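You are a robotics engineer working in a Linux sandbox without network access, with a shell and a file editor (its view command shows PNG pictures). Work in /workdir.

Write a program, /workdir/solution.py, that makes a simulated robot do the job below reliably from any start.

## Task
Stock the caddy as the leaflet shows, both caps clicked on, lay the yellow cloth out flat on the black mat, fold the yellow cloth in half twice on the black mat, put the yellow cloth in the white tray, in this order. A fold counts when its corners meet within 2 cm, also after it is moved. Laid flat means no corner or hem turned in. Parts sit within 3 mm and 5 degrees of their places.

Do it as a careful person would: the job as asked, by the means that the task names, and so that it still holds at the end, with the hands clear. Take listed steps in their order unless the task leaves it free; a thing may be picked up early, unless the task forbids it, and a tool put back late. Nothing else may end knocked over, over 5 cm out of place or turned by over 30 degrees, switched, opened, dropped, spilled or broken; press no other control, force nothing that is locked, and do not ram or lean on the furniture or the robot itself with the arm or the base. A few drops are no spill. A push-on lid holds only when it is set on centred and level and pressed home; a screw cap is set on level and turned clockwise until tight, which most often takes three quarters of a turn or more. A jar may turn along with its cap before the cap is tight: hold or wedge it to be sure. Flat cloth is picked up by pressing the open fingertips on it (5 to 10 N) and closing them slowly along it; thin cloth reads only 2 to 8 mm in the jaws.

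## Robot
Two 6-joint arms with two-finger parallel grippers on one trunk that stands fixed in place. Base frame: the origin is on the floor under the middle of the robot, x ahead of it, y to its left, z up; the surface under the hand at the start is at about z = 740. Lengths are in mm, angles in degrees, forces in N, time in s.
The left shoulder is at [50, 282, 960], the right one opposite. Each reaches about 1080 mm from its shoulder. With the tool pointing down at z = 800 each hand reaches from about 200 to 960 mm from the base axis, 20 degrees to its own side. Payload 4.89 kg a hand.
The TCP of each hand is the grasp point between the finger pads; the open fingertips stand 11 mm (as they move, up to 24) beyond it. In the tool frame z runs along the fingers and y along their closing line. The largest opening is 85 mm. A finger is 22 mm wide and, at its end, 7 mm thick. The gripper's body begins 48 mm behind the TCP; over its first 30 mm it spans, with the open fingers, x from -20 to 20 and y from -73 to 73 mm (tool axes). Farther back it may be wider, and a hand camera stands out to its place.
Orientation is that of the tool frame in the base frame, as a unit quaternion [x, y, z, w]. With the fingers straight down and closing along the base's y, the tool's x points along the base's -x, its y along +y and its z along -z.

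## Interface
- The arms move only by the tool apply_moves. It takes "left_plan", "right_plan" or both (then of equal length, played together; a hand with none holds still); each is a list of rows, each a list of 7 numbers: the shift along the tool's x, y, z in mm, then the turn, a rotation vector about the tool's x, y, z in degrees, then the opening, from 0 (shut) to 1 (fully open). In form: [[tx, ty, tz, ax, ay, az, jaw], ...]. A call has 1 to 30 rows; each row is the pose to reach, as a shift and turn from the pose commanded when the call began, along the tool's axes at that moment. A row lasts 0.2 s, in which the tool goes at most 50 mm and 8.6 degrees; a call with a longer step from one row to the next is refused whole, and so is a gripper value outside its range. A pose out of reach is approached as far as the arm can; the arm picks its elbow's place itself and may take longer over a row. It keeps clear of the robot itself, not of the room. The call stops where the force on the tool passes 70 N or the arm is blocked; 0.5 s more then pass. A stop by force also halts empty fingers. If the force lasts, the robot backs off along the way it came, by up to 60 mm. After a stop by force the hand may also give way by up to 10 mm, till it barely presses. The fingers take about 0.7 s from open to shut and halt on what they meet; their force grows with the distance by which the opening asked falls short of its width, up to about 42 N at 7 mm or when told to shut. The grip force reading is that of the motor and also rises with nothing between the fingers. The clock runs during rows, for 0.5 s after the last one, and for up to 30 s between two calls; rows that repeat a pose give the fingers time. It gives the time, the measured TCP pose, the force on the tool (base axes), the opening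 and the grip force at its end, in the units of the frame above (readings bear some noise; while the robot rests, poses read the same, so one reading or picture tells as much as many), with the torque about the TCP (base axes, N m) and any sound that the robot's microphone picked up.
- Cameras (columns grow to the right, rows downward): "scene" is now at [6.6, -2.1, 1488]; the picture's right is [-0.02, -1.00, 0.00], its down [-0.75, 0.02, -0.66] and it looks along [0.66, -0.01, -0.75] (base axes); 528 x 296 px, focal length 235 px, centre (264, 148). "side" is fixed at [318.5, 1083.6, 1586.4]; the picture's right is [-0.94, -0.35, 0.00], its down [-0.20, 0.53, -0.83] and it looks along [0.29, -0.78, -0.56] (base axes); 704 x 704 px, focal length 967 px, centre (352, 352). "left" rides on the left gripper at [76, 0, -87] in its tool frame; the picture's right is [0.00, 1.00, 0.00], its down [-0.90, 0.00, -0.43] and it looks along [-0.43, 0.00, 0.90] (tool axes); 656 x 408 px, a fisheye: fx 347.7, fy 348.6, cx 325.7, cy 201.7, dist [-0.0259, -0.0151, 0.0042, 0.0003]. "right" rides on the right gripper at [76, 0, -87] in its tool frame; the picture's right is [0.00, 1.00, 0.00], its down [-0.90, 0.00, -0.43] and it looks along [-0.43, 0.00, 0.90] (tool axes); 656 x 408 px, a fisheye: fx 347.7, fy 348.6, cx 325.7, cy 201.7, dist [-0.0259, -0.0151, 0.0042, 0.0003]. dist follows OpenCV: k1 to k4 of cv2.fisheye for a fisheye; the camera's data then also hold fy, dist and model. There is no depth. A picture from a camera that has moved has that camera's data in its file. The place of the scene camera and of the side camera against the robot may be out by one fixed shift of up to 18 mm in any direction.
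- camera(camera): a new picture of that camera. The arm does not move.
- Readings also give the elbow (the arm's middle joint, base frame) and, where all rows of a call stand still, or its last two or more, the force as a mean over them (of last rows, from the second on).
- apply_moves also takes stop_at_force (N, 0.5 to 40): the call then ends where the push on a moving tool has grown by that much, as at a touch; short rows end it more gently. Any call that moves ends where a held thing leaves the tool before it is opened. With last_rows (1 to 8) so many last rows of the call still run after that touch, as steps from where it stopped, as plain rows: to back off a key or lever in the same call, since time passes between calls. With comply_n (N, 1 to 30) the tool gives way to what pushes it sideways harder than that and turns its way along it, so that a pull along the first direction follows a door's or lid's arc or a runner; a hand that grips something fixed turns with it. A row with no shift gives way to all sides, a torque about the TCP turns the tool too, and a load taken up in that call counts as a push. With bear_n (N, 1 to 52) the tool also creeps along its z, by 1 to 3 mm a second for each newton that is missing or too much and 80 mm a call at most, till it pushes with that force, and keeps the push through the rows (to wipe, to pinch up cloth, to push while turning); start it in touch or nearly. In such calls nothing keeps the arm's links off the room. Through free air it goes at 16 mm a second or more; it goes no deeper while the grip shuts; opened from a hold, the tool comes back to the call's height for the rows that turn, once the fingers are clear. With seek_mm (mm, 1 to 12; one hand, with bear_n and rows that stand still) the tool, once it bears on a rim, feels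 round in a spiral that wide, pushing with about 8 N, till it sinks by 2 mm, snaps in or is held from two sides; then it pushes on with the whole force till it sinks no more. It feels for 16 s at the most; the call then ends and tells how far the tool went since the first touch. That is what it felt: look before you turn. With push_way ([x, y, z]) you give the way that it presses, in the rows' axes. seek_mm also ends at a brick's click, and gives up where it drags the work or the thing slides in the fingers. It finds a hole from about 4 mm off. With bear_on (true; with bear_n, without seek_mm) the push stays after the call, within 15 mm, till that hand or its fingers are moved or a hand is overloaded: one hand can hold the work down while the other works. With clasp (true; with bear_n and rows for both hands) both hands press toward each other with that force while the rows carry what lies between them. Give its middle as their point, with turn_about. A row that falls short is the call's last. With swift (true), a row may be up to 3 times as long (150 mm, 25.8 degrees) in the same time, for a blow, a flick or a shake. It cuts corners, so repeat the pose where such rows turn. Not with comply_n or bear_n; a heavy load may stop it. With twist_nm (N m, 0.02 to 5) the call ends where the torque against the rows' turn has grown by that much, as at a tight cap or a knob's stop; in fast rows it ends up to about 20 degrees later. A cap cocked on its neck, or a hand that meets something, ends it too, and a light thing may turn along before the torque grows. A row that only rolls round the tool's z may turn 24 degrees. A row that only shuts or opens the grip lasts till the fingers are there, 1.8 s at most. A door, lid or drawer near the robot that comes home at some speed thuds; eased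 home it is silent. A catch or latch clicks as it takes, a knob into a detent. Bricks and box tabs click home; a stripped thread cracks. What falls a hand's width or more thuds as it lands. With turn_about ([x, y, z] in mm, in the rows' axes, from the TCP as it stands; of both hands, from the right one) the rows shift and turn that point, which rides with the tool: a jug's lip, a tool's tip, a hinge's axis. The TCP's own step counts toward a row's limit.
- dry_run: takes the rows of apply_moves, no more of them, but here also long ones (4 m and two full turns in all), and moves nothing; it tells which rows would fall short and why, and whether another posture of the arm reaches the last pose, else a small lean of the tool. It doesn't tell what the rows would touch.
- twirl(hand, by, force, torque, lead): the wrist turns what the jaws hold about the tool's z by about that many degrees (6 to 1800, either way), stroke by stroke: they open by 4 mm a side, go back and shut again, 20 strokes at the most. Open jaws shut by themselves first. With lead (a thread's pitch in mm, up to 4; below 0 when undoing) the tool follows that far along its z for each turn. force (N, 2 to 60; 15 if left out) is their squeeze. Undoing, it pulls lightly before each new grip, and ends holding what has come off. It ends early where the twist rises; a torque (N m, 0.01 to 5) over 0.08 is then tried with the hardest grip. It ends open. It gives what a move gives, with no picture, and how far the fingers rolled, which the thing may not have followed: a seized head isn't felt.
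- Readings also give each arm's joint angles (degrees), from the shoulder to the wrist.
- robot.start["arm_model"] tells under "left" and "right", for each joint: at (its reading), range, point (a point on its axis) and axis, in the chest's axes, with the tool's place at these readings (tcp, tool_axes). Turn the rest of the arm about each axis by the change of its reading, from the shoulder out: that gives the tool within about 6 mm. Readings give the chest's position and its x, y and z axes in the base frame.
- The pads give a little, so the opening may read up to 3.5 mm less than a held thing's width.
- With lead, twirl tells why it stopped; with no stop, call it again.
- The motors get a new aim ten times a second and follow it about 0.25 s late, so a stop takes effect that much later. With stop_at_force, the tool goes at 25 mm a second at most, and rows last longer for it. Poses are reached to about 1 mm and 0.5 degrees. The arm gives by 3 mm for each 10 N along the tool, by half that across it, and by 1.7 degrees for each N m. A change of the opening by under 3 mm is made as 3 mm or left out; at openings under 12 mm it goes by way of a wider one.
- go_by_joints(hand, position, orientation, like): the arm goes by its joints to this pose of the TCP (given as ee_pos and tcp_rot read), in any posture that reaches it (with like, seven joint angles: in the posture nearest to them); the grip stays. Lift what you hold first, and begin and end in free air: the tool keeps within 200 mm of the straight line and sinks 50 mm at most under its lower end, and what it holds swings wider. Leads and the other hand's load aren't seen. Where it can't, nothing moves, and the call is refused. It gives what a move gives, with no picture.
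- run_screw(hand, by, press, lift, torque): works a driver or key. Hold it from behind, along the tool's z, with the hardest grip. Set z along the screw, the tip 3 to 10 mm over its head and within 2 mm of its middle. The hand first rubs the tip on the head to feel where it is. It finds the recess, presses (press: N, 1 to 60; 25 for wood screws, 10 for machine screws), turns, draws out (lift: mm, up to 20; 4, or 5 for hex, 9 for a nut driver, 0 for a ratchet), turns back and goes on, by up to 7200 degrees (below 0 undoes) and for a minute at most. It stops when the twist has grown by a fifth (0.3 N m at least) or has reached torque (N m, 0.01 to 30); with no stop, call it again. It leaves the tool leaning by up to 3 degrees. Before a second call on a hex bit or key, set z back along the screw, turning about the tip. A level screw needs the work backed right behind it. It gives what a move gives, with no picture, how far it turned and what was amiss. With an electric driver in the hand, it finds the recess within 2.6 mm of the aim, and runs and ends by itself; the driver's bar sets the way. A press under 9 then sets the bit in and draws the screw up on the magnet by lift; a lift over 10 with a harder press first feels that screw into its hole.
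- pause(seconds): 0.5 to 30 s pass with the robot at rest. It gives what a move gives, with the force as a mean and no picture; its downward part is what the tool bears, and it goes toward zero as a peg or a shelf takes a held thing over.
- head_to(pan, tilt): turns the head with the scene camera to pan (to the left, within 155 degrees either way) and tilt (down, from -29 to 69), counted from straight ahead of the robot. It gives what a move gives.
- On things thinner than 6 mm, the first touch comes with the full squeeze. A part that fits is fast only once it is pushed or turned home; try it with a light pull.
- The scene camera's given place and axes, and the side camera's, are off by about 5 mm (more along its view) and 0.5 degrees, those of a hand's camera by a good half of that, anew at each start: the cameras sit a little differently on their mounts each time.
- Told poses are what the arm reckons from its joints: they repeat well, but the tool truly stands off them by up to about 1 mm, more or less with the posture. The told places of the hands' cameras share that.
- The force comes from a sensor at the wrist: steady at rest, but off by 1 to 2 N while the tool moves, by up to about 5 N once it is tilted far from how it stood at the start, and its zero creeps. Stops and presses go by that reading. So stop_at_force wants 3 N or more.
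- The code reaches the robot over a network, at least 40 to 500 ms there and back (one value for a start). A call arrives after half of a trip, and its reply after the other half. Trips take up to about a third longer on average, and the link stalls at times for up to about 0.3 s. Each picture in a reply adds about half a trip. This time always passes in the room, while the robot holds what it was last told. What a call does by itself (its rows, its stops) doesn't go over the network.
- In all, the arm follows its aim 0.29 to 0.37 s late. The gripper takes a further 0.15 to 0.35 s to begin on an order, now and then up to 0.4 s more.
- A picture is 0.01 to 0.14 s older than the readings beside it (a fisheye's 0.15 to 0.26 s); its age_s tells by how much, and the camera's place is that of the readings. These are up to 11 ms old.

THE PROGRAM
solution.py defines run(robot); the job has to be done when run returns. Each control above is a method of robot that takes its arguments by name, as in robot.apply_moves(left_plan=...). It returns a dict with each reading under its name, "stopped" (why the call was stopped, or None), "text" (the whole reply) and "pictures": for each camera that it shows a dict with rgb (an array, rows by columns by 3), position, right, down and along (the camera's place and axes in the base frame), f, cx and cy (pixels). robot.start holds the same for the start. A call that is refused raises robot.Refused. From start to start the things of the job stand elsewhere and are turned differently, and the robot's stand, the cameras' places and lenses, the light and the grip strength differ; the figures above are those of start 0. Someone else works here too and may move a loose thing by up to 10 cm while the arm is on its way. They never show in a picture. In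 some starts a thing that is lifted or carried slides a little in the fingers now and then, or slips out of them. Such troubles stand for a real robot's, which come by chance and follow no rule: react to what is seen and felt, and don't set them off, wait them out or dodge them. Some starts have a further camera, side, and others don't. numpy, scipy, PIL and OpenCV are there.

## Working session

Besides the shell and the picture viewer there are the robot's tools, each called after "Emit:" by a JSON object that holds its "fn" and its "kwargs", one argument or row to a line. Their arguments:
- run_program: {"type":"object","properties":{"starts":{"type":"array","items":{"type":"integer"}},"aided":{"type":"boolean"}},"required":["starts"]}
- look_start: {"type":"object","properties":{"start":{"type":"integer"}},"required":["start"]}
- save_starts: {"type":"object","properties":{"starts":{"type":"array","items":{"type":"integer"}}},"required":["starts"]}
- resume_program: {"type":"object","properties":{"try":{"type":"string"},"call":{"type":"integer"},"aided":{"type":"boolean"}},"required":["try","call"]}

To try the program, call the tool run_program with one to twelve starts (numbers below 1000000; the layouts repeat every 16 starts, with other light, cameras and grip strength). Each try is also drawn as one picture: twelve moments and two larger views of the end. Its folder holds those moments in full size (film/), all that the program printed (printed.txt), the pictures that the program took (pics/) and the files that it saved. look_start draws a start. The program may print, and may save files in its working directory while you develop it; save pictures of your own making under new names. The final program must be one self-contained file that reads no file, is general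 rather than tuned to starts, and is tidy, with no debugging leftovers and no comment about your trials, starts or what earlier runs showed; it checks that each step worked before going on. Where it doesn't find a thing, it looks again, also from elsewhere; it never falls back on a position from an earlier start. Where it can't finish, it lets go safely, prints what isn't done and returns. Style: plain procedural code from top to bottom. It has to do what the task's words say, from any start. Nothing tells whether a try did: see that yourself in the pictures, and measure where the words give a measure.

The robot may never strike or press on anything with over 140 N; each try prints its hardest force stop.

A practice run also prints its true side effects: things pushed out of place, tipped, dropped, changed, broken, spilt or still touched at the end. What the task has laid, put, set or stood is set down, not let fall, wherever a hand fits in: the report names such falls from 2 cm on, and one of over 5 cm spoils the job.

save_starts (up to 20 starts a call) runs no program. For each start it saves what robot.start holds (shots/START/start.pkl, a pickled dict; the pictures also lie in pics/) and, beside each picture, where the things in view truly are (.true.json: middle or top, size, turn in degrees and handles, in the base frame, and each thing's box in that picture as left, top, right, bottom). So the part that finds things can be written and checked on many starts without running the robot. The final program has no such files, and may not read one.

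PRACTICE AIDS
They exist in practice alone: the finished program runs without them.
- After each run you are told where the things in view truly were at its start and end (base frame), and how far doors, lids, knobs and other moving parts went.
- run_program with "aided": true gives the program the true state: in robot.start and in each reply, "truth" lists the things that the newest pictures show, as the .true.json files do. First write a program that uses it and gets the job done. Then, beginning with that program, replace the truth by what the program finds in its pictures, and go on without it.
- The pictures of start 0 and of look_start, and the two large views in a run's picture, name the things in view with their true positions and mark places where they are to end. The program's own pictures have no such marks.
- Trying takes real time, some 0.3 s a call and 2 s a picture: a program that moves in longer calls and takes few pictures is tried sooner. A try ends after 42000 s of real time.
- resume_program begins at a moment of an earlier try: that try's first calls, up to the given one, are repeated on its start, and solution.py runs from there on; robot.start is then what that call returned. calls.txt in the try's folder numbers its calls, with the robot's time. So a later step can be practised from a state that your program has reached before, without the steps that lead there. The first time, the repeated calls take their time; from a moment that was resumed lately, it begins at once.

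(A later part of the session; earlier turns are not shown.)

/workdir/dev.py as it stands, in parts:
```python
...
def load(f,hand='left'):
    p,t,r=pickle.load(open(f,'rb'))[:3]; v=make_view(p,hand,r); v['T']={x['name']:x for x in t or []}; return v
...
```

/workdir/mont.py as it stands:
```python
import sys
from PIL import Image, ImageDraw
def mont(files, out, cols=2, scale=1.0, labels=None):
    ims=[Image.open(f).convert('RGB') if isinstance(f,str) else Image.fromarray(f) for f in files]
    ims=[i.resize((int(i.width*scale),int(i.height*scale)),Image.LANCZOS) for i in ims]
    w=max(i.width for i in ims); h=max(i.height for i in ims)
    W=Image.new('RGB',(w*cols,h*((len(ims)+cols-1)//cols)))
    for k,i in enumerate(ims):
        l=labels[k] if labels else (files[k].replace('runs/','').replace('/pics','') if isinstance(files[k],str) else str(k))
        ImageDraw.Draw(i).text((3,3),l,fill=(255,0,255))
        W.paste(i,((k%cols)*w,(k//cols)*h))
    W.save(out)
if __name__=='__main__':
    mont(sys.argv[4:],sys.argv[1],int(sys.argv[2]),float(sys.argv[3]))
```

```bash
cd /workdir && cat src/z_debug.py x_cloth.py x_lib.py mk.py lg.sh; cat summ.py om.py t12.py
```

```text
import pickle as _pk, time as _time, sys as _sys
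np.set_printoptions(precision=2, suppress=True, linewidth=220)
_log = []
_n = [0]
_C = []
def _w(*a):
    with open('log.txt', 'a') as f: f.write(' '.join('%.2f' % x if isinstance(x, (float, np.floating)) else str(x).replace('\n', '') for x in a) + '\n')
def trace(*a): _w('  #', *a)
def keep(name, obj):
    if name == 'outline' and _C:
        c = np.array(_C[0]['own_corners']); _w('  # TRUE', c.astype(int).tolist(), _C[0]['lies_open'], _C[0]['top_z'], 'gaps', sorted(round(float(length(c[i] - c[j]))) for i in range(4) for j in range(i)))
    if name == 'outline' and obj[1] is not None:
        views, o = obj; c = (o.min(0) + o.max(0)) / 2; g = at(plan_grid(c - 230, c + 230, 1.0)[:460, :460], MAT + 2)
        w = [shown(v, g) * unit(v['position'] - g)[..., 2] ** 16 + 1e-12 for v in views]
        im = (sum(a[..., None] * sample(v['rgb'], project(v, g)) for a, v in zip(w, views)) / sum(w)[..., None]).astype(np.uint8)
        for p in o[::3]: cv2.circle(im, tuple(np.round(p - c + 230).astype(int)[::-1].tolist()), 0, (255, 0, 0), -1)
        cv2.imwrite('o%03d.png' % _n[0], im[::-1, ::-1, ::-1])
_T0 = _time.time()
LIMIT = 3300
class _Spy:
    def __init__(self, robot): self.r = robot; self.start = robot.start; self.Refused = robot.Refused; self.T = {}
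    def __getattr__(self, name):
        f = getattr(self.r, name)
        def call(**k):
            if _time.time() - _T0 > LIMIT: raise Stuck('time')
            t0 = _time.time(); r = f(**k); _n[0] += 1
            fr = _sys._getframe(1); names = []
            while fr and fr.f_code.co_name != 'run': names.append(fr.f_code.co_name); fr = fr.f_back
            who = '/'.join([n for n in names if n not in ('play', 'go_all', 'go', 'look', 'look_from')][:2][::-1])
            if name == 'camera':
                p = r['pictures'][k['camera']]
                _pk.dump((dict(p, rgb=None), r.get('truth'), {a: b for a, b in now.items() if a not in ('pictures', 'arm_model')}, dict(mount), dict(neutral)), open('%03d_%s.pkl' % (_n[0], k['camera']), 'wb'))
                new = []
                for t in r.get('truth') or []:
                    if t['name'] == 'yellow cloth': _C[:] = [t]; v = (np.array(t['own_corners']).astype(int).tolist(), t['lies_open'], t['top_z'])
                    elif 'tilt' in t: v = ([int(x) for x in t['centre']], t['tilt'])
                    else: continue
                    if self.T.get(t['name']) != v: new.append((t['name'], *v))
                    self.T[t['name']] = v
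                _w(_n[0], 'CAM', k['camera'], who, *new)
            elif name != 'dry_run':
                hs = [h for h in HANDS if h + '_plan' in k] or HANDS
                _w(_n[0], who, len(k.get(hs[0] + '_plan', [])), 't%.0f' % r['time_s'], '%.0fs' % (_time.time() - t0),
                   *['%s %s F%s w%s g%.0f' % (h[0], r[h + '_ee_pos'], [round(x) for x in r[h + '_force']], r[h + '_width'], r[h + '_finger_force']) for h in hs],
                   (r['stopped'] or '')[11:75], r.get('heard', ''), *[a[:40] for a in r if 'approached' in a or 'meet' in a])
            return r
        return call
_run = run
def run(robot):
    t0 = _time.time()
    _run(_Spy(robot))
    _w('real time', _time.time() - t0)
V = dict(tip=58, margin=30, in1=36, over1=2, over2=-4, lean=15)
_run0 = run
def run(robot):
    rng = np.random.default_rng(int(robot.start["pictures"]["scene"]["rgb"].sum()))
    for k, opts in {"tip": (48, 58), "margin": (24, 36)}.items():
        V[k] = opts[rng.integers(len(opts))]
        trace("V", k, V[k])
    _run0(robot)
V = dict(tip=52, margin=30, in1=36, over1=2, over2=-4, lean=15)
def begin(robot, m, yaw, ml, mr, nl, nr):
    note(robot.start)
    for hand in HANDS:
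        asked[hand] = min(now[hand + "_width"], FULL) if now[hand + "_width"] > 11 else 0
    mount.update(left=np.array(ml), right=np.array(mr)); neutral.update(left=np.array(nl), right=np.array(nr))
    mat = [np.array([*m, 742.]), turn(UP * yaw)]
    T = {t["name"]: t for t in robot.camera(camera="scene")["truth"]}
    caddy = (np.array(T["cleaning caddy"]["centre"]), turn(UP * T["cleaning caddy"]["yaw"]))
    t = T["white tray"]
    return dict(mat=mat, caddy=caddy, tray=(np.array(t.get("top", t.get("centre"))), turn(UP * wrap(t["yaw"], 90))), middle=middle_for_cloth(mat, caddy))

def truth(robot, cam="right"):
    T = {t["name"]: t for t in robot.camera(camera=cam)["truth"]}
    return np.array(T["yellow cloth"]["own_corners"]) if "yellow cloth" in T else None

def peek(robot, what, hand="left"):
    T = {t["name"]: t for t in robot.camera(camera=hand)["truth"]}
    if "yellow cloth" in T:
        c = np.array(T["yellow cloth"]["own_corners"]); trace("REL", what, c[1, :2].astype(int).tolist(), (c - [*c[1, :2], 743]).astype(int).tolist())

def nudge(robot, hand, place, by, force=5, opening=0):
    way = unit(by)
    grip = (np.array(place, float), left_of(way), wrap(heading(way), 180))
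    hover(robot, {hand: grip}, opening, 0)
    play(robot, {hand: [(*pose(hand), opening)] * 9}, bear_n=force)
    p, a = pose(hand)
    play(robot, {hand: [(p + at(by, 0) * s, a, opening) for s in (.2, .4, .6, .8, 1, 1)]}, bear_n=force)
    rise(robot, [hand], 830, step=15)
import sys,re,subprocess
d,x=sys.argv[1:3]
L=[l for l in open('runs/%s/log.txt'%d) if l.startswith('  # mat')]
P=[[list(map(float,g.split())) for g in re.findall(r'\[([^]]*)\]',l)] for l in L]
yaw=float(L[0].split(']')[1].split()[0])
open('x_tmp.py','w').write(open('x_lib.py').read()+'\nSETUP = %r\n'%((P[0][0][:2],yaw,P[0][1],P[1][1],P[0][2],P[1][2]),)+open(x).read())
subprocess.run(['python3','build.py','x_tmp.py'])
#!/bin/bash
# lg.sh dir from to [pattern]
awk -v a=$2 -v b=$3 '/^[0-9]/{n=$1} n>=a&&n<=b' runs/$1/log.txt | grep -E "${4:-yellow|#|jaws|left the|real}" | sed -E "s/\('(cleaning|screen|dusting|swab|spray|battery|bit|pick|leaflet|black|teal)[^)]*\) ?//g; s/\('yellow cloth', //; s/, /,/g; s/\.[0-9]([],])/\1/g" | cut -c1-150
import sys,re,glob
for d in sorted(glob.glob('runs/%s_*'%sys.argv[1])):
    if len(sys.argv)>2 and d.split('start')[1] not in sys.argv[2:]: continue
    out=[]; n=0; who=''; on=False
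    for l in open(d+'/log.txt'):
        if l.startswith('  # V'): out.append('='.join(l.split()[2:])); continue
        m=re.match(r'(\d+) (\S+)',l)
        if m:
            n,who=m.groups(); last=l
            if not on: continue
            if 'approached' in l: out.append('SHORT:%s@%s'%(who.split('/')[0],n))
            elif 'left the tool' in l: out.append('LEFT@%s'%n)
            elif 'passed' in l or 'block' in l: out.append('STOP:%s@%s'%(who,n))
            elif 'meet' in l: out.append('MEET@%s'%n)
            if 'pinch/go_through' in l or 'take_by_faces 19' in l: out.append(''.join(a+'%.0f'%float(b) for a,b in re.findall(r' ([lr]) \[.*?w([\d.]+)',l)))
        elif '# TRUE' in l and 'open_out' not in last and 'take_near' not in last: out.append('>%d@%s'%(100*float(l.split(']] ')[1].split()[0]),n)+('g'+l.split('gaps')[1].split(',')[1].strip() if do=='fold1' else 'g'+l.split(',')[-1].strip(' ]\n') if do in('fold2','tray') else '') if on else '')
        elif '# span' in l: out.append('s%.0f'%float(l.split()[2]))
        elif '# DO' in l: do=l.split()[2]; out.append('| '+do); on=True
    print(d[14:],' '.join(out))
import sys,glob,cv2,numpy as np
from mont import mont
run,cols,sc=sys.argv[1],int(sys.argv[2]),float(sys.argv[3]); ims=[];lab=[]
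for a in sys.argv[4:]:
    s,ns=a.split(':')
    for n in ns.split(','):
        im=cv2.imread('runs/%s_start%s/o%03d.png'%(run,s,int(n)))[45:-45,45:-45,::-1]; ims.append(np.uint8(np.clip(im*(215/np.percentile(im[...,0],90)),0,255))); lab.append(s+':'+n)
mont(ims,'v/a.png',cols,sc,lab)
import re,glob,sys,numpy as np,subprocess
args=[]
for d in sorted(glob.glob('runs/%s_*'%sys.argv[1])):
    L=open(d+'/log.txt').read().splitlines(); n=0; do=None; ns=[]
    for i,l in enumerate(L):
        if l[0].isdigit(): n=l.split()[0]
        if '# DO' in l: do=l.split()[2]; lean=[]
        if '# lean' in l: lean.append(l.split()[2][0]+l.split()[3])
        if '# TRUE' in l and do in('fold1','fold2','tray'):
            c=np.array(eval(l[l.index('[['):l.index(']]')+2])); f=[x for x in L[i:i+3] if 'folded?' in x and x.split()[2]==('1' if do=='fold1' else '2')]
            if do=='fold1':
                c=c[np.argsort(c[:,0])]; out=[]
                for p in (c[:2],c[2:]):
                    k=[np.linalg.norm(prev[:,:2]-q[:2],axis=1).min() for q in p]; b,t=p[np.argsort(k)]
                    out.append('d%s z%d/%d mv%d'%((t-b)[:2].tolist(),b[2]-743,t[2]-743,min(k)))
            else: out=[(c-[*np.median(c[:,:2],0).round().astype(int),743]).tolist()]
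            print(d[14:],n,do,*lean,*[str(o).replace(', ',',') for o in out],'|',re.sub(r'\s+',' ',re.sub(r'\.\d*','',f[0][14:])) if f else ''); ns.append(n)
        if '# TRUE' in l: prev=np.array(eval(l[l.index('[['):l.index(']]')+2]))
    if ns: args.append(d[14:]+':'+','.join(ns))
subprocess.run(['python3','om.py',sys.argv[1],'9','0.55']+args)
```

```bash
cd /workdir && ./lg.sh 051_start176 290 316 'TRUE|edge|folded|tow|outline'; echo; ./lg.sh 051_start177 340 360 'TRUE|edge|folded|tow|outline'; echo;  ./lg.sh 051_start190 240 275 'TRUE|edge|folded|outline'; python3 om.py 051 6 0.8 176:299,315 177:343,359 190:243,274
```

```text
  # outline 2 True 0.51 [-202.72 -184.24] [ 98.69 -28.24]
  # TRUE [[484,-185,746],[474,-189,747],[768,-199,743],[760,-205,752]] 0.50 760.00 gaps [11,13,277,284,286,294]
  # folded? 1 [-3.34 -1.66 -1.49  9.36] 4.46 6.10
  # folded? 1 [-3.34 -1.66 -1.49  9.36] 4.46 6.10
  # edge 70.75 1.36 0
302 CAM right tow_toward_edge/tow
303 tow_toward_edge/tow 9 t599 6s r [526,-115,767] F[-2,-1,7] w30.2 g0  
304 tow/go_through 6 t601 5s r [455,-115,767] F[3,0,5] w30.2 g0  
  # outline 2 True 0.47 [-253.5  -181.49] [ 28.32 -29.27]
  # TRUE [[422,-187,717],[427,-191,714],[702,-195,743],[694,-201,752]] 0.47 759.00 gaps [7,13,270,275,277,281]
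  # folded? 1 [ -3.15  -1.96 -21.12  -8.72] 5.36 8.40
  # outline 2 True 0.47 [-253.59 -181.45] [ 28.07 -29.01]
  # TRUE [[422,-187,717],[427,-191,714],[702,-195,743],[694,-201,752]] 0.47 759.00 gaps [7,13,270,275,277,281]
  # folded? 2 [ -3.19  -2.09 120.46 133.48] 5.47 8.17

  # outline 2 True 0.52 [-207.57 -174.23] [ 94.19 -20.68]
  # TRUE [[799,-201,747],[801,-196,743],[508,-217,744],[510,-216,753]] 0.50 755.00 gaps [7,9,289,291,292,294]
  # folded? 1 [-1.43  1.9   4.06 10.49] 3.70 5.43
  # folded? 1 [-1.43  1.9   4.06 10.49] 3.70 5.43
  # edge 66.09 2.73 15
346 CAM right tow_toward_edge/tow
347 tow_toward_edge/tow 9 t705 5s r [548,-141,767] F[-1,0,6] w30.1 g1  
348 tow/go_through 5 t707 5s r [483,-131,767] F[3,-1,6] w30.1 g1  
  # outline 2 True 0.48 [-252.4  -163.76] [ 30.54 -10.66]
  # TRUE [[735,-195,747],[736,-190,743],[461,-207,717],[449,-205,727]] 0.49 755.00 gaps [6,16,276,277,287,288]
  # folded? 1 [ -1.09   1.22 -15.78 -14.73] 7.39 7.63
  # outline 2 True 0.48 [-252.38 -163.83] [ 30.28 -10.76]
  # TRUE [[735,-195,747],[736,-190,743],[461,-207,717],[449,-205,727]] 0.49 755.00 gaps [6,16,276,277,287,288]
  # folded? 2 [ -1.28   1.22 125.6  127.03] 6.42 7.78

  # outline 2 True 0.53 [-198.75 -192.19] [101.68 -39.19]
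  # TRUE [[456,-212,745],[746,-250,743],[749,-253,751],[460,-215,756]] 0.52 756.00 gaps [9,12,288,292,292,296]
  # folded? 1 [1.72 2.2  6.23 8.16] 3.60 5.67
  # folded? 1 [1.72 2.2  6.23 8.16] 3.60 5.67
  # edge 73.67 -1.21 20
246 CAM right tow_toward_edge/tow
247 tow_toward_edge/tow 9 t461 4s r [510,-150,767] F[-2,0,6] w30.0 g0  
  # outline 4 True 0.50 [-260.74 -173.84] [ 32.54 -19.03]
  # TRUE [[393,-184,726],[678,-225,743],[681,-228,751],[391,-187,733]] 0.49 753.00 gaps [8,9,288,290,292,293]
  # folded? 1 [ 0.2   0.97 -6.14 -4.06] 5.88 4.66
  # edge 15.95 -1.69 0
261 CAM right tow_toward_edge/tow
262 tow_toward_edge/tow 9 t483 5s r [456,-122,767] F[-2,-1,5] w30.0 g1  
  # outline 2 True 0.46 [-246.7 -172] [ 17.13 -18.91]
  # TRUE [[396,-184,704],[665,-221,743],[667,-224,751],[391,-186,709]] 0.46 753.00 gaps [7,9,274,278,278,282]
  # folded? 1 [  0.84   1.5  -31.55 -28.12] 3.48 5.76
  # outline 2 True 0.46 [-246.87 -171.93] [ 17.81 -18.32]
  # TRUE [[396,-184,704],[665,-221,743],[667,-224,751],[391,-186,709]] 0.46 753.00 gaps [7,9,274,278,278,282]
  # folded? 2 [  0.87   1.67 110.45 114.15] 3.24 5.37
```

View /workdir/v/a.png

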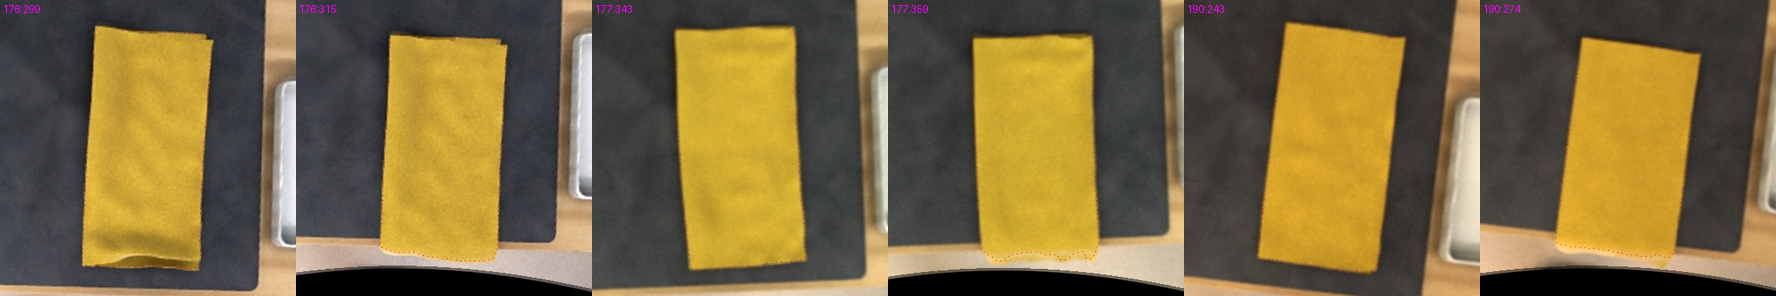

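```bash
cd /workdir && cat x_edge.py; python3 t12.py 051
```

```text
TABLE_EDGE = -MAT_HALF[0] - 10
V.update(hang=28, tilt=35, depth=24, splay=6, apart=100, lean2=15, low2=9, over2=0)

def slide(robot, place, by, swing_by=0.0, yaw=0.0):
    """Press the open fingertips on the cloth and move it over the mat, all its layers as one."""
    grip = (place - 35 * toward(yaw + 90), toward(yaw + 90), yaw)
    if hover(robot, {"right": grip}, 70, 0):
        play(robot, {"right": [(*pose("right"), 70)] * 9}, bear_n=5)
        start = pose("right")[0]
        shares = np.linspace(0, 1, int(max(length(by) / 12, abs(swing_by) / 7.5)) + 2)[1:]
        play(robot, {"right": [(start + share * at(by, 0), down(yaw + share * swing_by), 70) for share in [*shares, 1]]}, bear_n=5)
    rise(robot, ["right"], 830, step=15)

def leaning(room, hand, lean):
    back, side = -room["mat"][1][:2, 0], SIDE[hand] * room["mat"][1][:2, 1]
    return turn(at(left_of(back), 0) * lean) @ tips_at(np.zeros(3), heading(-side), V["splay"] * side)[1]

def take_by_faces(robot, room, points):
    ahead = room["mat"][1][:, 0]
    def under(hand, lift, opening, away=0):
        axes = leaning(room, hand, V["tilt"])
        hem = at(points[hand], MAT + 1) + 36 * ((1 - np.cos(np.radians(lift))) * ahead + np.sin(np.radians(lift)) * UP) + away
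        return hem + axes[:, 2] * (V["depth"] - tip(opening)) + axes[:, 1] * np.sign(axes[:, 1] @ ahead) * opening / 2, axes, opening
    rise(robot, HANDS, 900)
    go_through(robot, {hand: [under(hand, 0, 66, 20 * ahead + 110 * UP + SIDE[hand] * 30 * room["mat"][1][:, 1]), under(hand, 0, 66, -22 * ahead + 50 * UP)] for hand in HANDS})
    assert go_through(robot, {hand: [under(hand, 0, 66, -22 * ahead), under(hand, 0, 66)] for hand in HANDS}, step=5, stop_at_force=6)
    peek(robot, "under", "right")
    lift = 90 - V["tilt"]
    play(robot, {hand: [under(hand, a, 66) for a in np.linspace(0, lift, 7)[1:]] for hand in HANDS})
    peek(robot, "up", "right")
    play(robot, {hand: [under(hand, lift, w) for w in [*np.linspace(60, 12, 9), 0, 0, 0, 0]] for hand in HANDS})
    peek(robot, "shut", "right")

def fold_away(robot, room, starts, ends):
    ahead = room["mat"][1][:2, 0]
    ways = {}
    for hand in HANDS:
        start, end = starts[hand] + V["depth"] * ahead, ends[hand] + (V["over2"] - 30) * ahead
        ways[hand] = []
        for a in np.linspace(0.35, np.pi, 9):
            axes = leaning(room, hand, V["tilt"] - (V["tilt"] + V["lean2"]) * ramp(a, 0.6, 2.6))
            ways[hand].append((at((start + end - np.cos(a) * (end - start)) / 2, MAT + V["low2"] + (80 - V["low2"]) * np.sin(a)) - axes[:, 2] * tip(0), axes))
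    carry(robot, ways, step=25, ease=2, settle=1)
    peek(robot, "over", "right")
    jaws(robot, HANDS, 45)
    peek(robot, "open", "right")
    rise(robot, HANDS, 830, step=15)
    peek(robot, "off", "right")
    peek(robot, "offL", "left")

def two_points(left, right):
    return {hand: (left + right) / 2 + side * V["apart"] / 2 * unit(left - right) for hand, side in SIDE.items()}

def lay_in_tray(robot, room):
    mat, tray = room["mat"], room["tray"]
    ahead = mat[1][:, 0]
    grips = {hand: fingertips(hand) for hand in HANDS}
    middle = (grips["left"] + grips["right"]) / 2
    end = at(tray[0] - (CLOTH / 4 - V["depth"] - 10) * ahead, MAT + 14)
    lean = np.clip(np.degrees(np.arcsin(min(1, (length((end + grips["right"] - middle)[:2] - ARM_BASE["right"]) - 315) / 265))), 0, 25)
    def both(point, lean):
        return {hand: (point + grips[hand] - middle - leaning(room, hand, lean)[:, 2] * tip(0), leaning(room, hand, lean)) for hand in HANDS}
    def via(*stations, **k):
        poses = [both(*s) for s in stations]
        return carry(robot, {hand: [p[hand] for p in poses] for hand in HANDS}, **k)
    via((middle + 25 * ahead + 70 * UP, 25), (middle + 100 * ahead + 175 * UP, 15), step=25, ease=3)
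    peek(robot, "hanging", "right")
    via((end + 30 * ahead + 170 * UP, lean), (end + 115 * ahead + 150 * UP, lean), step=25, ease=4, settle=2)
    peek(robot, "above", "right")
    via((end + 115 * ahead + 108 * UP, lean), (end + 45 * ahead + 70 * UP, lean), step=15, ease=2)
    peek(robot, "half", "right")
    via((end + 12 * ahead + 30 * UP, lean), (end, lean), step=15, ease=2)
    peek(robot, "down", "right")
    jaws(robot, HANDS, 36)
    peek(robot, "open", "right")
    go_through(robot, {hand: [(pose(hand)[0] + x * ahead + z * UP,) for x, z in ((-20, 3), (-30, 30), (-10, 90))] for hand in HANDS}, step=10)
    peek(robot, "off", "right")
    peek(robot, "offL", "left")

def tow(robot, stations, force=6):
    """Press the open fingertips on the cloth and take it through these places and yaws, all its layers as one."""
    place, yaw = stations[0]
    grip = (place - 15 * toward(yaw + 90), toward(yaw + 90), yaw)
    if hover(robot, {"right": grip}, 30, 0):
        play(robot, {"right": [(*pose("right"), 30)] * 9}, bear_n=force)
        z = pose("right")[0][2]
        peek(robot, "pressed", "right")
        go_through(robot, {"right": [(at(place, z), down(yaw)) for place, yaw in stations[1:]]}, step=14, bear_n=force)
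        peek(robot, "towed", "right")
    rise(robot, ["right"], 830, step=15)
176 299 fold1 d[10,4] z4/3 mv2 d[-8,-6] z0/9 mv0 | [-3 -1 -1 9] 4 6
176 310 fold2 [[-138,6,-26],[-133,2,-29],[142,-2,0],[134,-8,9]] | 
176 315 fold2 [[-138,6,-26],[-133,2,-29],[142,-2,0],[134,-8,9]] | [ -3 -2 120 133] 5 8
176 361 fold1 d[-3,-1] z0/9 mv1 d[-1,0] z0/9 mv1 | [-0 0 4 8] 2 3
176 372 fold2 [[-140,6,-27],[140,-5,0],[139,-5,10],[-151,5,-20]] | 
176 377 fold2 [[-140,6,-27],[140,-5,0],[139,-5,10],[-151,5,-20]] | [ -0 -0 124 126] 9 7
176 633 fold1 d[20,-6] z0/1 mv5 d[1,3] z10/7 mv0 | [-1 -0 6 9] 12 12
177 343 fold1 d[-2,-1] z10/1 mv2 d[2,5] z4/0 mv2 | [-1 1 4 10] 3 5
177 354 fold2 [[137,5,4],[138,10,0],[-137,-7,-26],[-149,-5,-16]] | 
177 359 fold2 [[137,5,4],[138,10,0],[-137,-7,-26],[-149,-5,-16]] | [ -1 1 125 127] 6 7
180 265 fold1 d[-5,-7] z2/3 mv3 d[-2,-19] z0/5 mv8 | [-3 0 5 9] 3 3
180 276 fold2 [[140,5,3],[145,25,1],[-140,-6,-12],[-146,-11,-17]] | 
180 287 fold2 [[130,5,3],[138,27,1],[-131,-5,-31],[-134,-8,-38]] | 
180 292 fold2 [[130,5,3],[138,27,1],[-131,-5,-31],[-134,-8,-38]] | [ -0 1 113 120] 6 8
180 632 fold1 d[30,6] z0/10 mv1 d[2,1] z17/0 mv4 | [-9 2 4 6] 9 11
180 643 fold2 [[125,13,14],[-125,-12,9],[-155,-20,1],[127,14,0]] | 
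180 648 fold2 [[125,13,14],[-125,-12,9],[-155,-20,1],[127,14,0]] | [ -3 0 137 151] 14 17
182 261 fold1 d[27,-56] z11/2 mv2 d[20,11] z0/0 mv10 | [-28 31 -13 14] 12 19
182 308 fold1 d[1,-11] z6/3 mv10 d[-11,-16] z2/6 mv6 | [-1 -1 1 13] 4 5
182 319 fold2 [[-136,12,6],[-135,3,4],[135,-19,8],[147,-3,3]] | 
182 324 fold2 [[-136,12,6],[-135,3,4],[135,-19,8],[147,-3,3]] | [ -1 2 129 158] 7 8
182 499 fold1 d[2,-6] z6/6 mv2 d[-18,-18] z1/0 mv4 | [-2 0 1 10] 11 16
182 731 fold1 d[-8,6] z8/6 mv5 d[-5,2] z4/10 mv2 | [-0 0 0 7] 4 7
182 742 fold2 [[-140,10,-8],[140,-10,9],[145,-11,3],[-146,16,-12]] | 
182 747 fold2 [[-140,10,-8],[140,-10,9],[145,-11,3],[-146,16,-12]] | [ -2 2 118 141] 7 7
184 272 fold1 d[24,-291] z8/9 mv0 d[27,-294] z1/3 mv0 | [142 145 3 7] 4 6
184 278 fold1 d[24,-291] z8/9 mv0 d[27,-294] z1/3 mv0 | [142 145 3 6] 4 6
184 284 fold1 d[24,-291] z8/9 mv0 d[27,-294] z1/3 mv0 | [142 145 3 7] 4 6
184 290 fold1 d[24,-291] z8/9 mv0 d[27,-294] z1/3 mv0 | [142 145 3 6] 4 6
184 296 fold1 d[24,-291] z8/9 mv0 d[27,-294] z1/3 mv0 | [142 145 4 7] 4 5
184 303 fold1 d[24,-291] z8/9 mv0 d[27,-294] z1/3 mv0 | [142 145 3 7] 4 6
184 330 fold1 d[1,-6] z0/2 mv3 d[4,9] z10/2 mv2 | [-2 -1 6 7] 5 3
184 347 fold2 [[-143,-16,-18],[-142,-9,-21],[145,17,2],[141,9,10]] | 
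184 358 fold2 [[-137,-13,-34],[-134,-6,-36],[138,15,2],[134,6,10]] | 
184 363 fold2 [[-137,-13,-34],[-134,-6,-36],[138,15,2],[134,6,10]] | [ -2 0 115 120 ] 3 3
184 725 fold1 d[17,-291] z7/7 mv0 d[13,-294] z4/12 mv0 | [140 143 2 6] 7 7
185 490 fold1 d[-2,3] z6/7 mv5 d[-12,-1] z0/7 mv1 | [-2 -0 2 9] 3 4
185 501 fold2 [[-138,6,7],[-136,1,7],[144,-5,0],[135,-1,7]] | 
185 512 fold2 [[-137,-2,-26],[-135,-6,-25],[147,1,0],[136,3,6]] | 
185 517 fold2 [[-137,-2,-26],[-135,-6,-25],[147,1,0],[136,3,6]] | [ -5 -2 119 126] 6 8
188 369 fold1 d[1,-1] z3/15 mv5 d[-10,5] z0/18 mv2 | [-3 1 1 8] 4 5
188 380 fold2 [[137,14,17],[146,9,0],[-136,-10,-21],[-149,-9,-9]] | 
188 385 fold2 [[137,14,17],[146,9,0],[-136,-10,-21],[-149,-9,-9]] | [ 0 1 114 143] 8 6
189 265 fold1 d[-2,-8] z0/1 mv1 d[-5,-17] z0/5 mv3 | [-6 0 7 9] 9 4
189 276 fold2 [[141,-8,6],[146,8,0],[-140,3,0],[-141,-3,1]] | 
189 287 fold2 [[142,-1,6],[149,16,0],[-142,2,-13],[-144,-4,-14]] | 
189 298 fold2 [[133,-1,5],[141,17,0],[-132,0,-31],[-133,-3,-34]] | 
189 303 fold2 [[133,-1,5],[141,17,0],[-132,0,-31],[-133,-3,-34]] | [ -1 2 110 124] 6 8
189 397 fold1 d[-12,-4] z35/3 mv10 d[3,7] z8/3 mv6 | [-1 4 -6 11] 3 5
189 408 fold2 [[-143,-3,2],[-139,5,21],[139,-1,11],[141,2,5]] | 
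189 423 fold2 [[-138,-14,-22],[-149,11,20],[139,-2,10],[142,2,5]] | 
189 432 fold2 [[-138,-14,-22],[-149,11,20],[139,-2,10],[142,2,5]] | [ 0 4 112 155] 12 19
189 672 fold1 d[19,1] z0/22 mv5 d[-4,-10] z6/9 mv10 | [-2 3 5 9] 9 11
189 687 fold2 [[-139,7,-26],[144,-8,7],[140,-17,10],[-145,11,6]] | 
189 698 fold2 [[-134,10,-36],[139,-9,7],[134,-18,10],[-150,14,-11]] | 
189 703 fold2 [[-134,10,-36],[139,-9,7],[134,-18,10],[-150,14,-11]] | [ 0 2 124 128] 8 7
189 781 fold1 d[-1,9] z1/17 mv0 d[2,5] z14/9 mv3 | [-3 4 6 6] 5 6
189 792 fold2 [[-133,7,-32],[-152,13,-20],[134,-13,14],[136,-7,9]] | 
189 797 fold2 [[-133,7,-32],[-152,13,-20],[134,-13,14],[136,-7,9]] | [ -2 1 119 128] 15 5
189 894 fold1 d[12,14] z3/23 mv3 d[4,9] z6/7 mv6 | [0 1 6 7] 4 5
189 905 fold2 [[-144,-3,3],[139,2,8],[134,-6,7],[-133,13,23]] | 
189 916 fold2 [[-143,-12,-15],[147,5,8],[142,-3,7],[-146,3,7]] | 
189 921 fold2 [[-143,-12,-15],[147,5,8],[142,-3,7],[-146,3,7]] | [ 1 2 122 145] 4 6
190 243 fold1 d[-4,3] z13/2 mv3 d[-3,3] z8/0 mv3 | [1 2 6 8] 3 5
190 258 fold2 [[-143,22,-17],[142,-19,0],[145,-22,8],[-145,19,-10]] | 
190 269 fold2 [[-134,20,-39],[135,-17,0],[137,-20,8],[-139,18,-34]] | 
190 274 fold2 [[-134,20,-39],[135,-17,0],[137,-20,8],[-139,18,-34]] | [ 0 1 110 114] 3 5
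190 667 fold1 d[17,-5] z0/1 mv0 d[3,3] z7/6 mv1 | [-1 1 -1 8] 4 6
190 678 fold2 [[140,-19,5],[135,-21,7],[-137,18,-21],[-135,20,-29]] | 
190 683 fold2 [[140,-19,5],[135,-21,7],[-137,18,-21],[-135,20,-29]] | [ -1 0 129 130] 9 5
```

View /workdir/v/a.png

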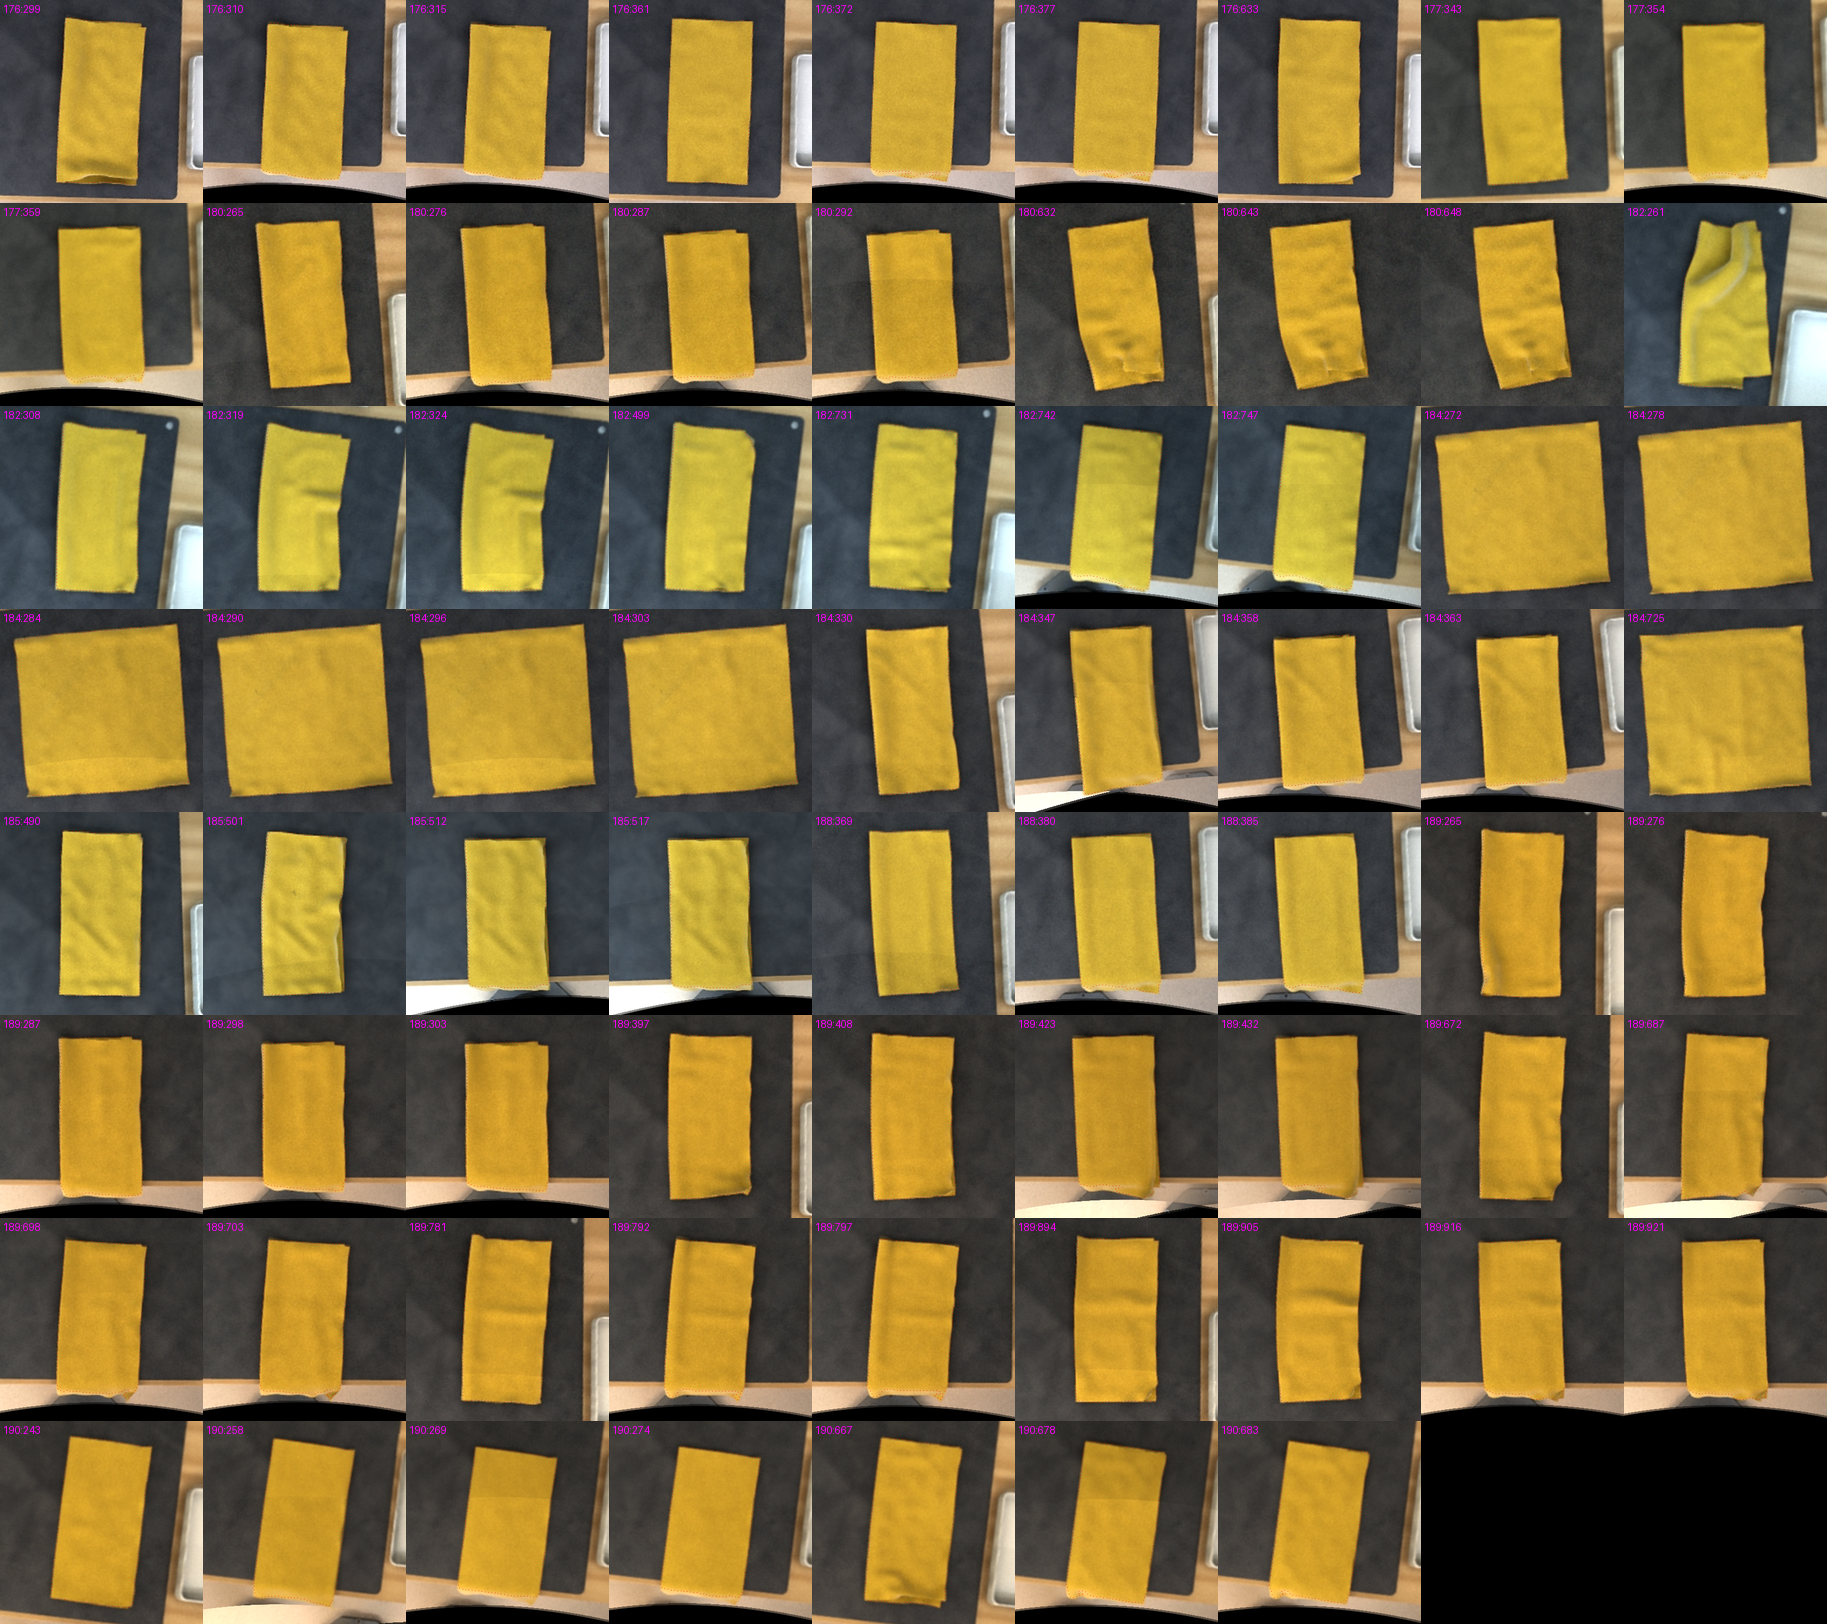

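```bash
cd /workdir && ls runs | tail -30 | head -18 | tr '\n' ' '; for d in 043 044 045 049; do echo == $d; grep -E "REL|TRUE" runs/${d}_start138/log.txt | sed 's/, /,/g' | cut -c1-130 | head -9; done; python3 - <<'E'
import json
for t in json.load(open('shots/0/pics/000_side.true.json')) if False else []: print(t)
import glob
print(glob.glob('shots/0/*')+glob.glob('shots/0/pics/*'))
E
```

```text
037_start167 037_start168 037_start169 037_start170 037_start171 038_start138 039_start138 040_start138 041_start138 042_start138 043_start138 044_start138 045_start138 046_start138 047_start138 048_start138 049_start138 050_start160 == 043
  # REL side [524,-186] [[1,-7,0],[0,0,0],[-8,8,19],[-14,2,17]]
  # REL 40s [524,-186] [[1,-7,0],[0,0,0],[-8,8,19],[-14,2,17]]
  # REL pressed [524,-187] [[2,-7,1],[0,0,0],[-10,7,13],[-14,0,9]]
  # REL pressed25 [525,-186] [[2,-7,0],[0,0,-1],[-10,6,11],[-14,-1,8]]
  # REL side [524,-187] [[2,-7,0],[0,0,0],[-7,8,19],[-13,2,17]]
== 044
  # REL pressed [519,-187] [[3,-7,1],[0,0,0],[-8,6,4],[-16,0,2]]
  # REL closed [527,-187] [[0,-7,0],[0,0,0],[11,9,3],[-15,2,6]]
  # REL opened [523,-188] [[2,-7,1],[0,0,0],[-6,8,7],[-14,1,8]]
  # REL off [523,-188] [[2,-6,0],[0,0,0],[-7,6,12],[-13,1,14]]
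  # REL half [524,-188] [[2,-7,0],[0,0,0],[-6,9,24],[-5,5,21]]
  # REL scooped [539,-181] [[-1,-4,5],[0,0,0],[7,0,31],[6,-1,25]]
  # REL lifted [538,-181] [[10,-7,31],[0,0,13],[16,1,58],[15,0,52]]
== 045
  # TRUE [[525,-188,746],[523,-182,750],[816,-156,743],[814,-161,753]] 0.49 764.00 gaps [7,11,290,292,293,294]
  # TRUE [[401,-204,737],[402,-197,739],[698,-171,743],[693,-175,755]] 0.49 762.00 gaps [7,14,292,294,297,299]
  # REL before [402,-197] [[-1,-7,-6],[0,0,-3],[296,26,0],[291,22,12]]
  # REL under [407,-196] [[-1,-6,-8],[0,0,-5],[291,25,0],[286,21,12]]
  # REL up [421,-195] [[-3,-3,23],[0,0,24],[277,24,0],[272,20,12]]
  # REL shut [415,-193] [[-1,-13,34],[0,0,30],[281,25,0],[275,23,12]]
  # REL over [672,-164] [[2,-11,38],[0,0,35],[23,-4,0],[15,-5,16]]
  # REL open [689,-160] [[-6,-8,31],[0,0,28],[7,-9,0],[7,-9,4]]
  # REL off [699,-163] [[9,-9,8],[0,0,7],[-3,-7,0],[-3,-8,3]]
== 049
  # TRUE [[708,-172,751],[699,-163,750],[696,-170,743],[696,-171,746]] 0.26 773.00 gaps [3,9,10,13,13,15]
  # REL pressed [699,-163] [[9,-8,10],[0,0,7],[-3,-7,0],[-3,-7,4]]
  # REL towed [396,78] [[-8,9,3],[0,0,3],[7,8,-4],[5,9,-1]]
  # TRUE [[388,88,742],[396,78,743],[402,86,739],[401,87,741]] 0.26 764.00 gaps [2,10,11,13,13,14]
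  # REL under [396,79] [[-5,8,0],[0,0,11],[6,7,-4],[5,8,5]]
  # REL up [423,75] [[-12,8,34],[0,0,39],[-4,11,21],[-3,10,26]]
  # REL shut [408,75] [[-3,8,34],[0,0,32],[7,11,18],[4,9,23]]
  # REL hanging [517,79] [[-3,9,212],[0,0,208],[1,11,194],[0,9,199]]
  # REL above [665,-295] [[-3,9,186],[0,0,183],[4,11,169],[2,9,174]]
['shots/0/start.pkl', 'shots/0/pics', 'shots/0/pics/000_scene.png', 'shots/0/pics/000_left.json', 'shots/0/pics/000_left.png', 'shots/0/pics/000_side.true.json', 'shots/0/pics/000_scene.json', 'shots/0/pics/000_scene.true.json', 'shots/0/pics/000_right.true.json', 'shots/0/pics/000_right.png', 'shots/0/pics/000_left.true.json', 'shots/0/pics/000_side.json', 'shots/0/pics/000_right.json', 'shots/0/pics/000_side.png']
```

View /workdir/start0/pics/000_side.png

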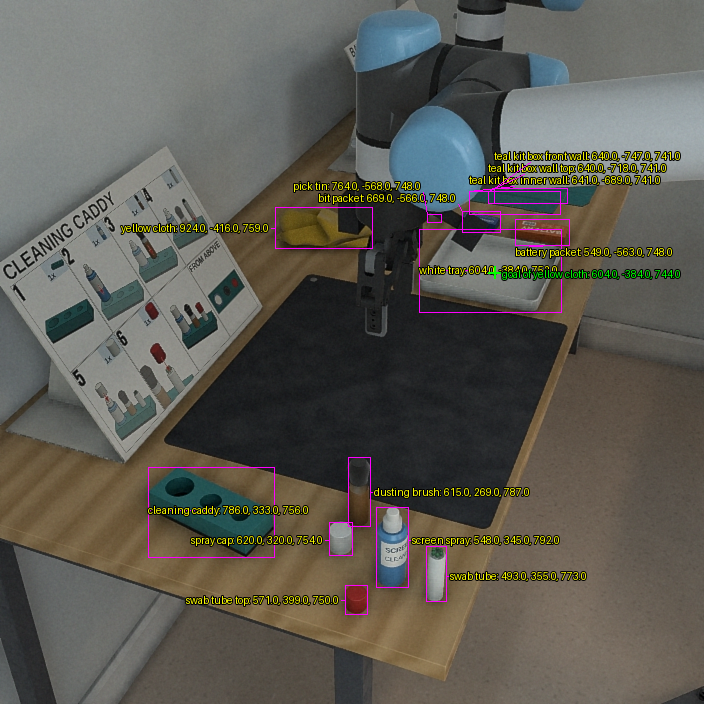

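```bash
cd /workdir && cat > t14.py <<'E'
import re,glob,sys,numpy as np
out=[]
for d in sorted(glob.glob('runs/051_*'))+['runs/045_start138']:
    L=open(d+'/log.txt').read().splitlines()
    M=[l for l in (L if '051' in d else open('runs/026_start138/log.txt')) if l.startswith('  # mat')][0]
    m=np.array(list(map(float,re.findall(r'\[([^]]*)\]',M)[0].split())))[:2]; yaw=np.radians(float(M.split(']')[1].split()[0])); ax=np.array([np.cos(yaw),np.sin(yaw)])
    do='fold2' if '045' in d else None; seen=set()
    for l in L:
        if '# DO' in l: do=l.split()[2]
        if '# TRUE' in l and do=='fold2' and l not in seen:
            seen.add(l); c=np.array(eval(l[l.index('[['):l.index(']]')+2]),float); x=(c[:,:2]-m)@ax
            o=np.argsort(x)
            if x[o[0]]<-225: out.append((round(-239-(x[o[2:]].mean()-293)),(-239-x[o[:2]]).round().astype(int).tolist(),(c[o[:2],2]-743).astype(int).tolist(),d[5:8]+d[14:]))
for o in sorted(out): print(*o)
E
python3 t14.py
```

```text
18 [21, 19] [-6, -4] 045138
24 [20, 18] [-14, -13] 051189
25 [23, 20] [7, -15] 051189
26 [22, 11] [20, -22] 051189
27 [21, 9] [-16, -26] 051177
27 [21, 20] [-18, -21] 051184
28 [25, 18] [-17, -12] 051180
28 [25, 18] [-12, -8] 051182
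29 [26, 15] [-20, -27] 051176
29 [27, 25] [-10, -17] 051190
30 [24, 18] [6, -26] 051189
30 [28, 15] [-9, -21] 051188
31 [15, 13] [-21, -29] 051190
34 [17, 12] [-26, -29] 051176
34 [20, 18] [-26, -25] 051185
35 [29, 10] [-20, -32] 051189
38 [19, 15] [-34, -36] 051184
38 [32, 16] [-11, -36] 051189
39 [16, 15] [-34, -31] 051189
42 [18, 14] [-38, -31] 051180
43 [27, 22] [-34, -39] 051190
```

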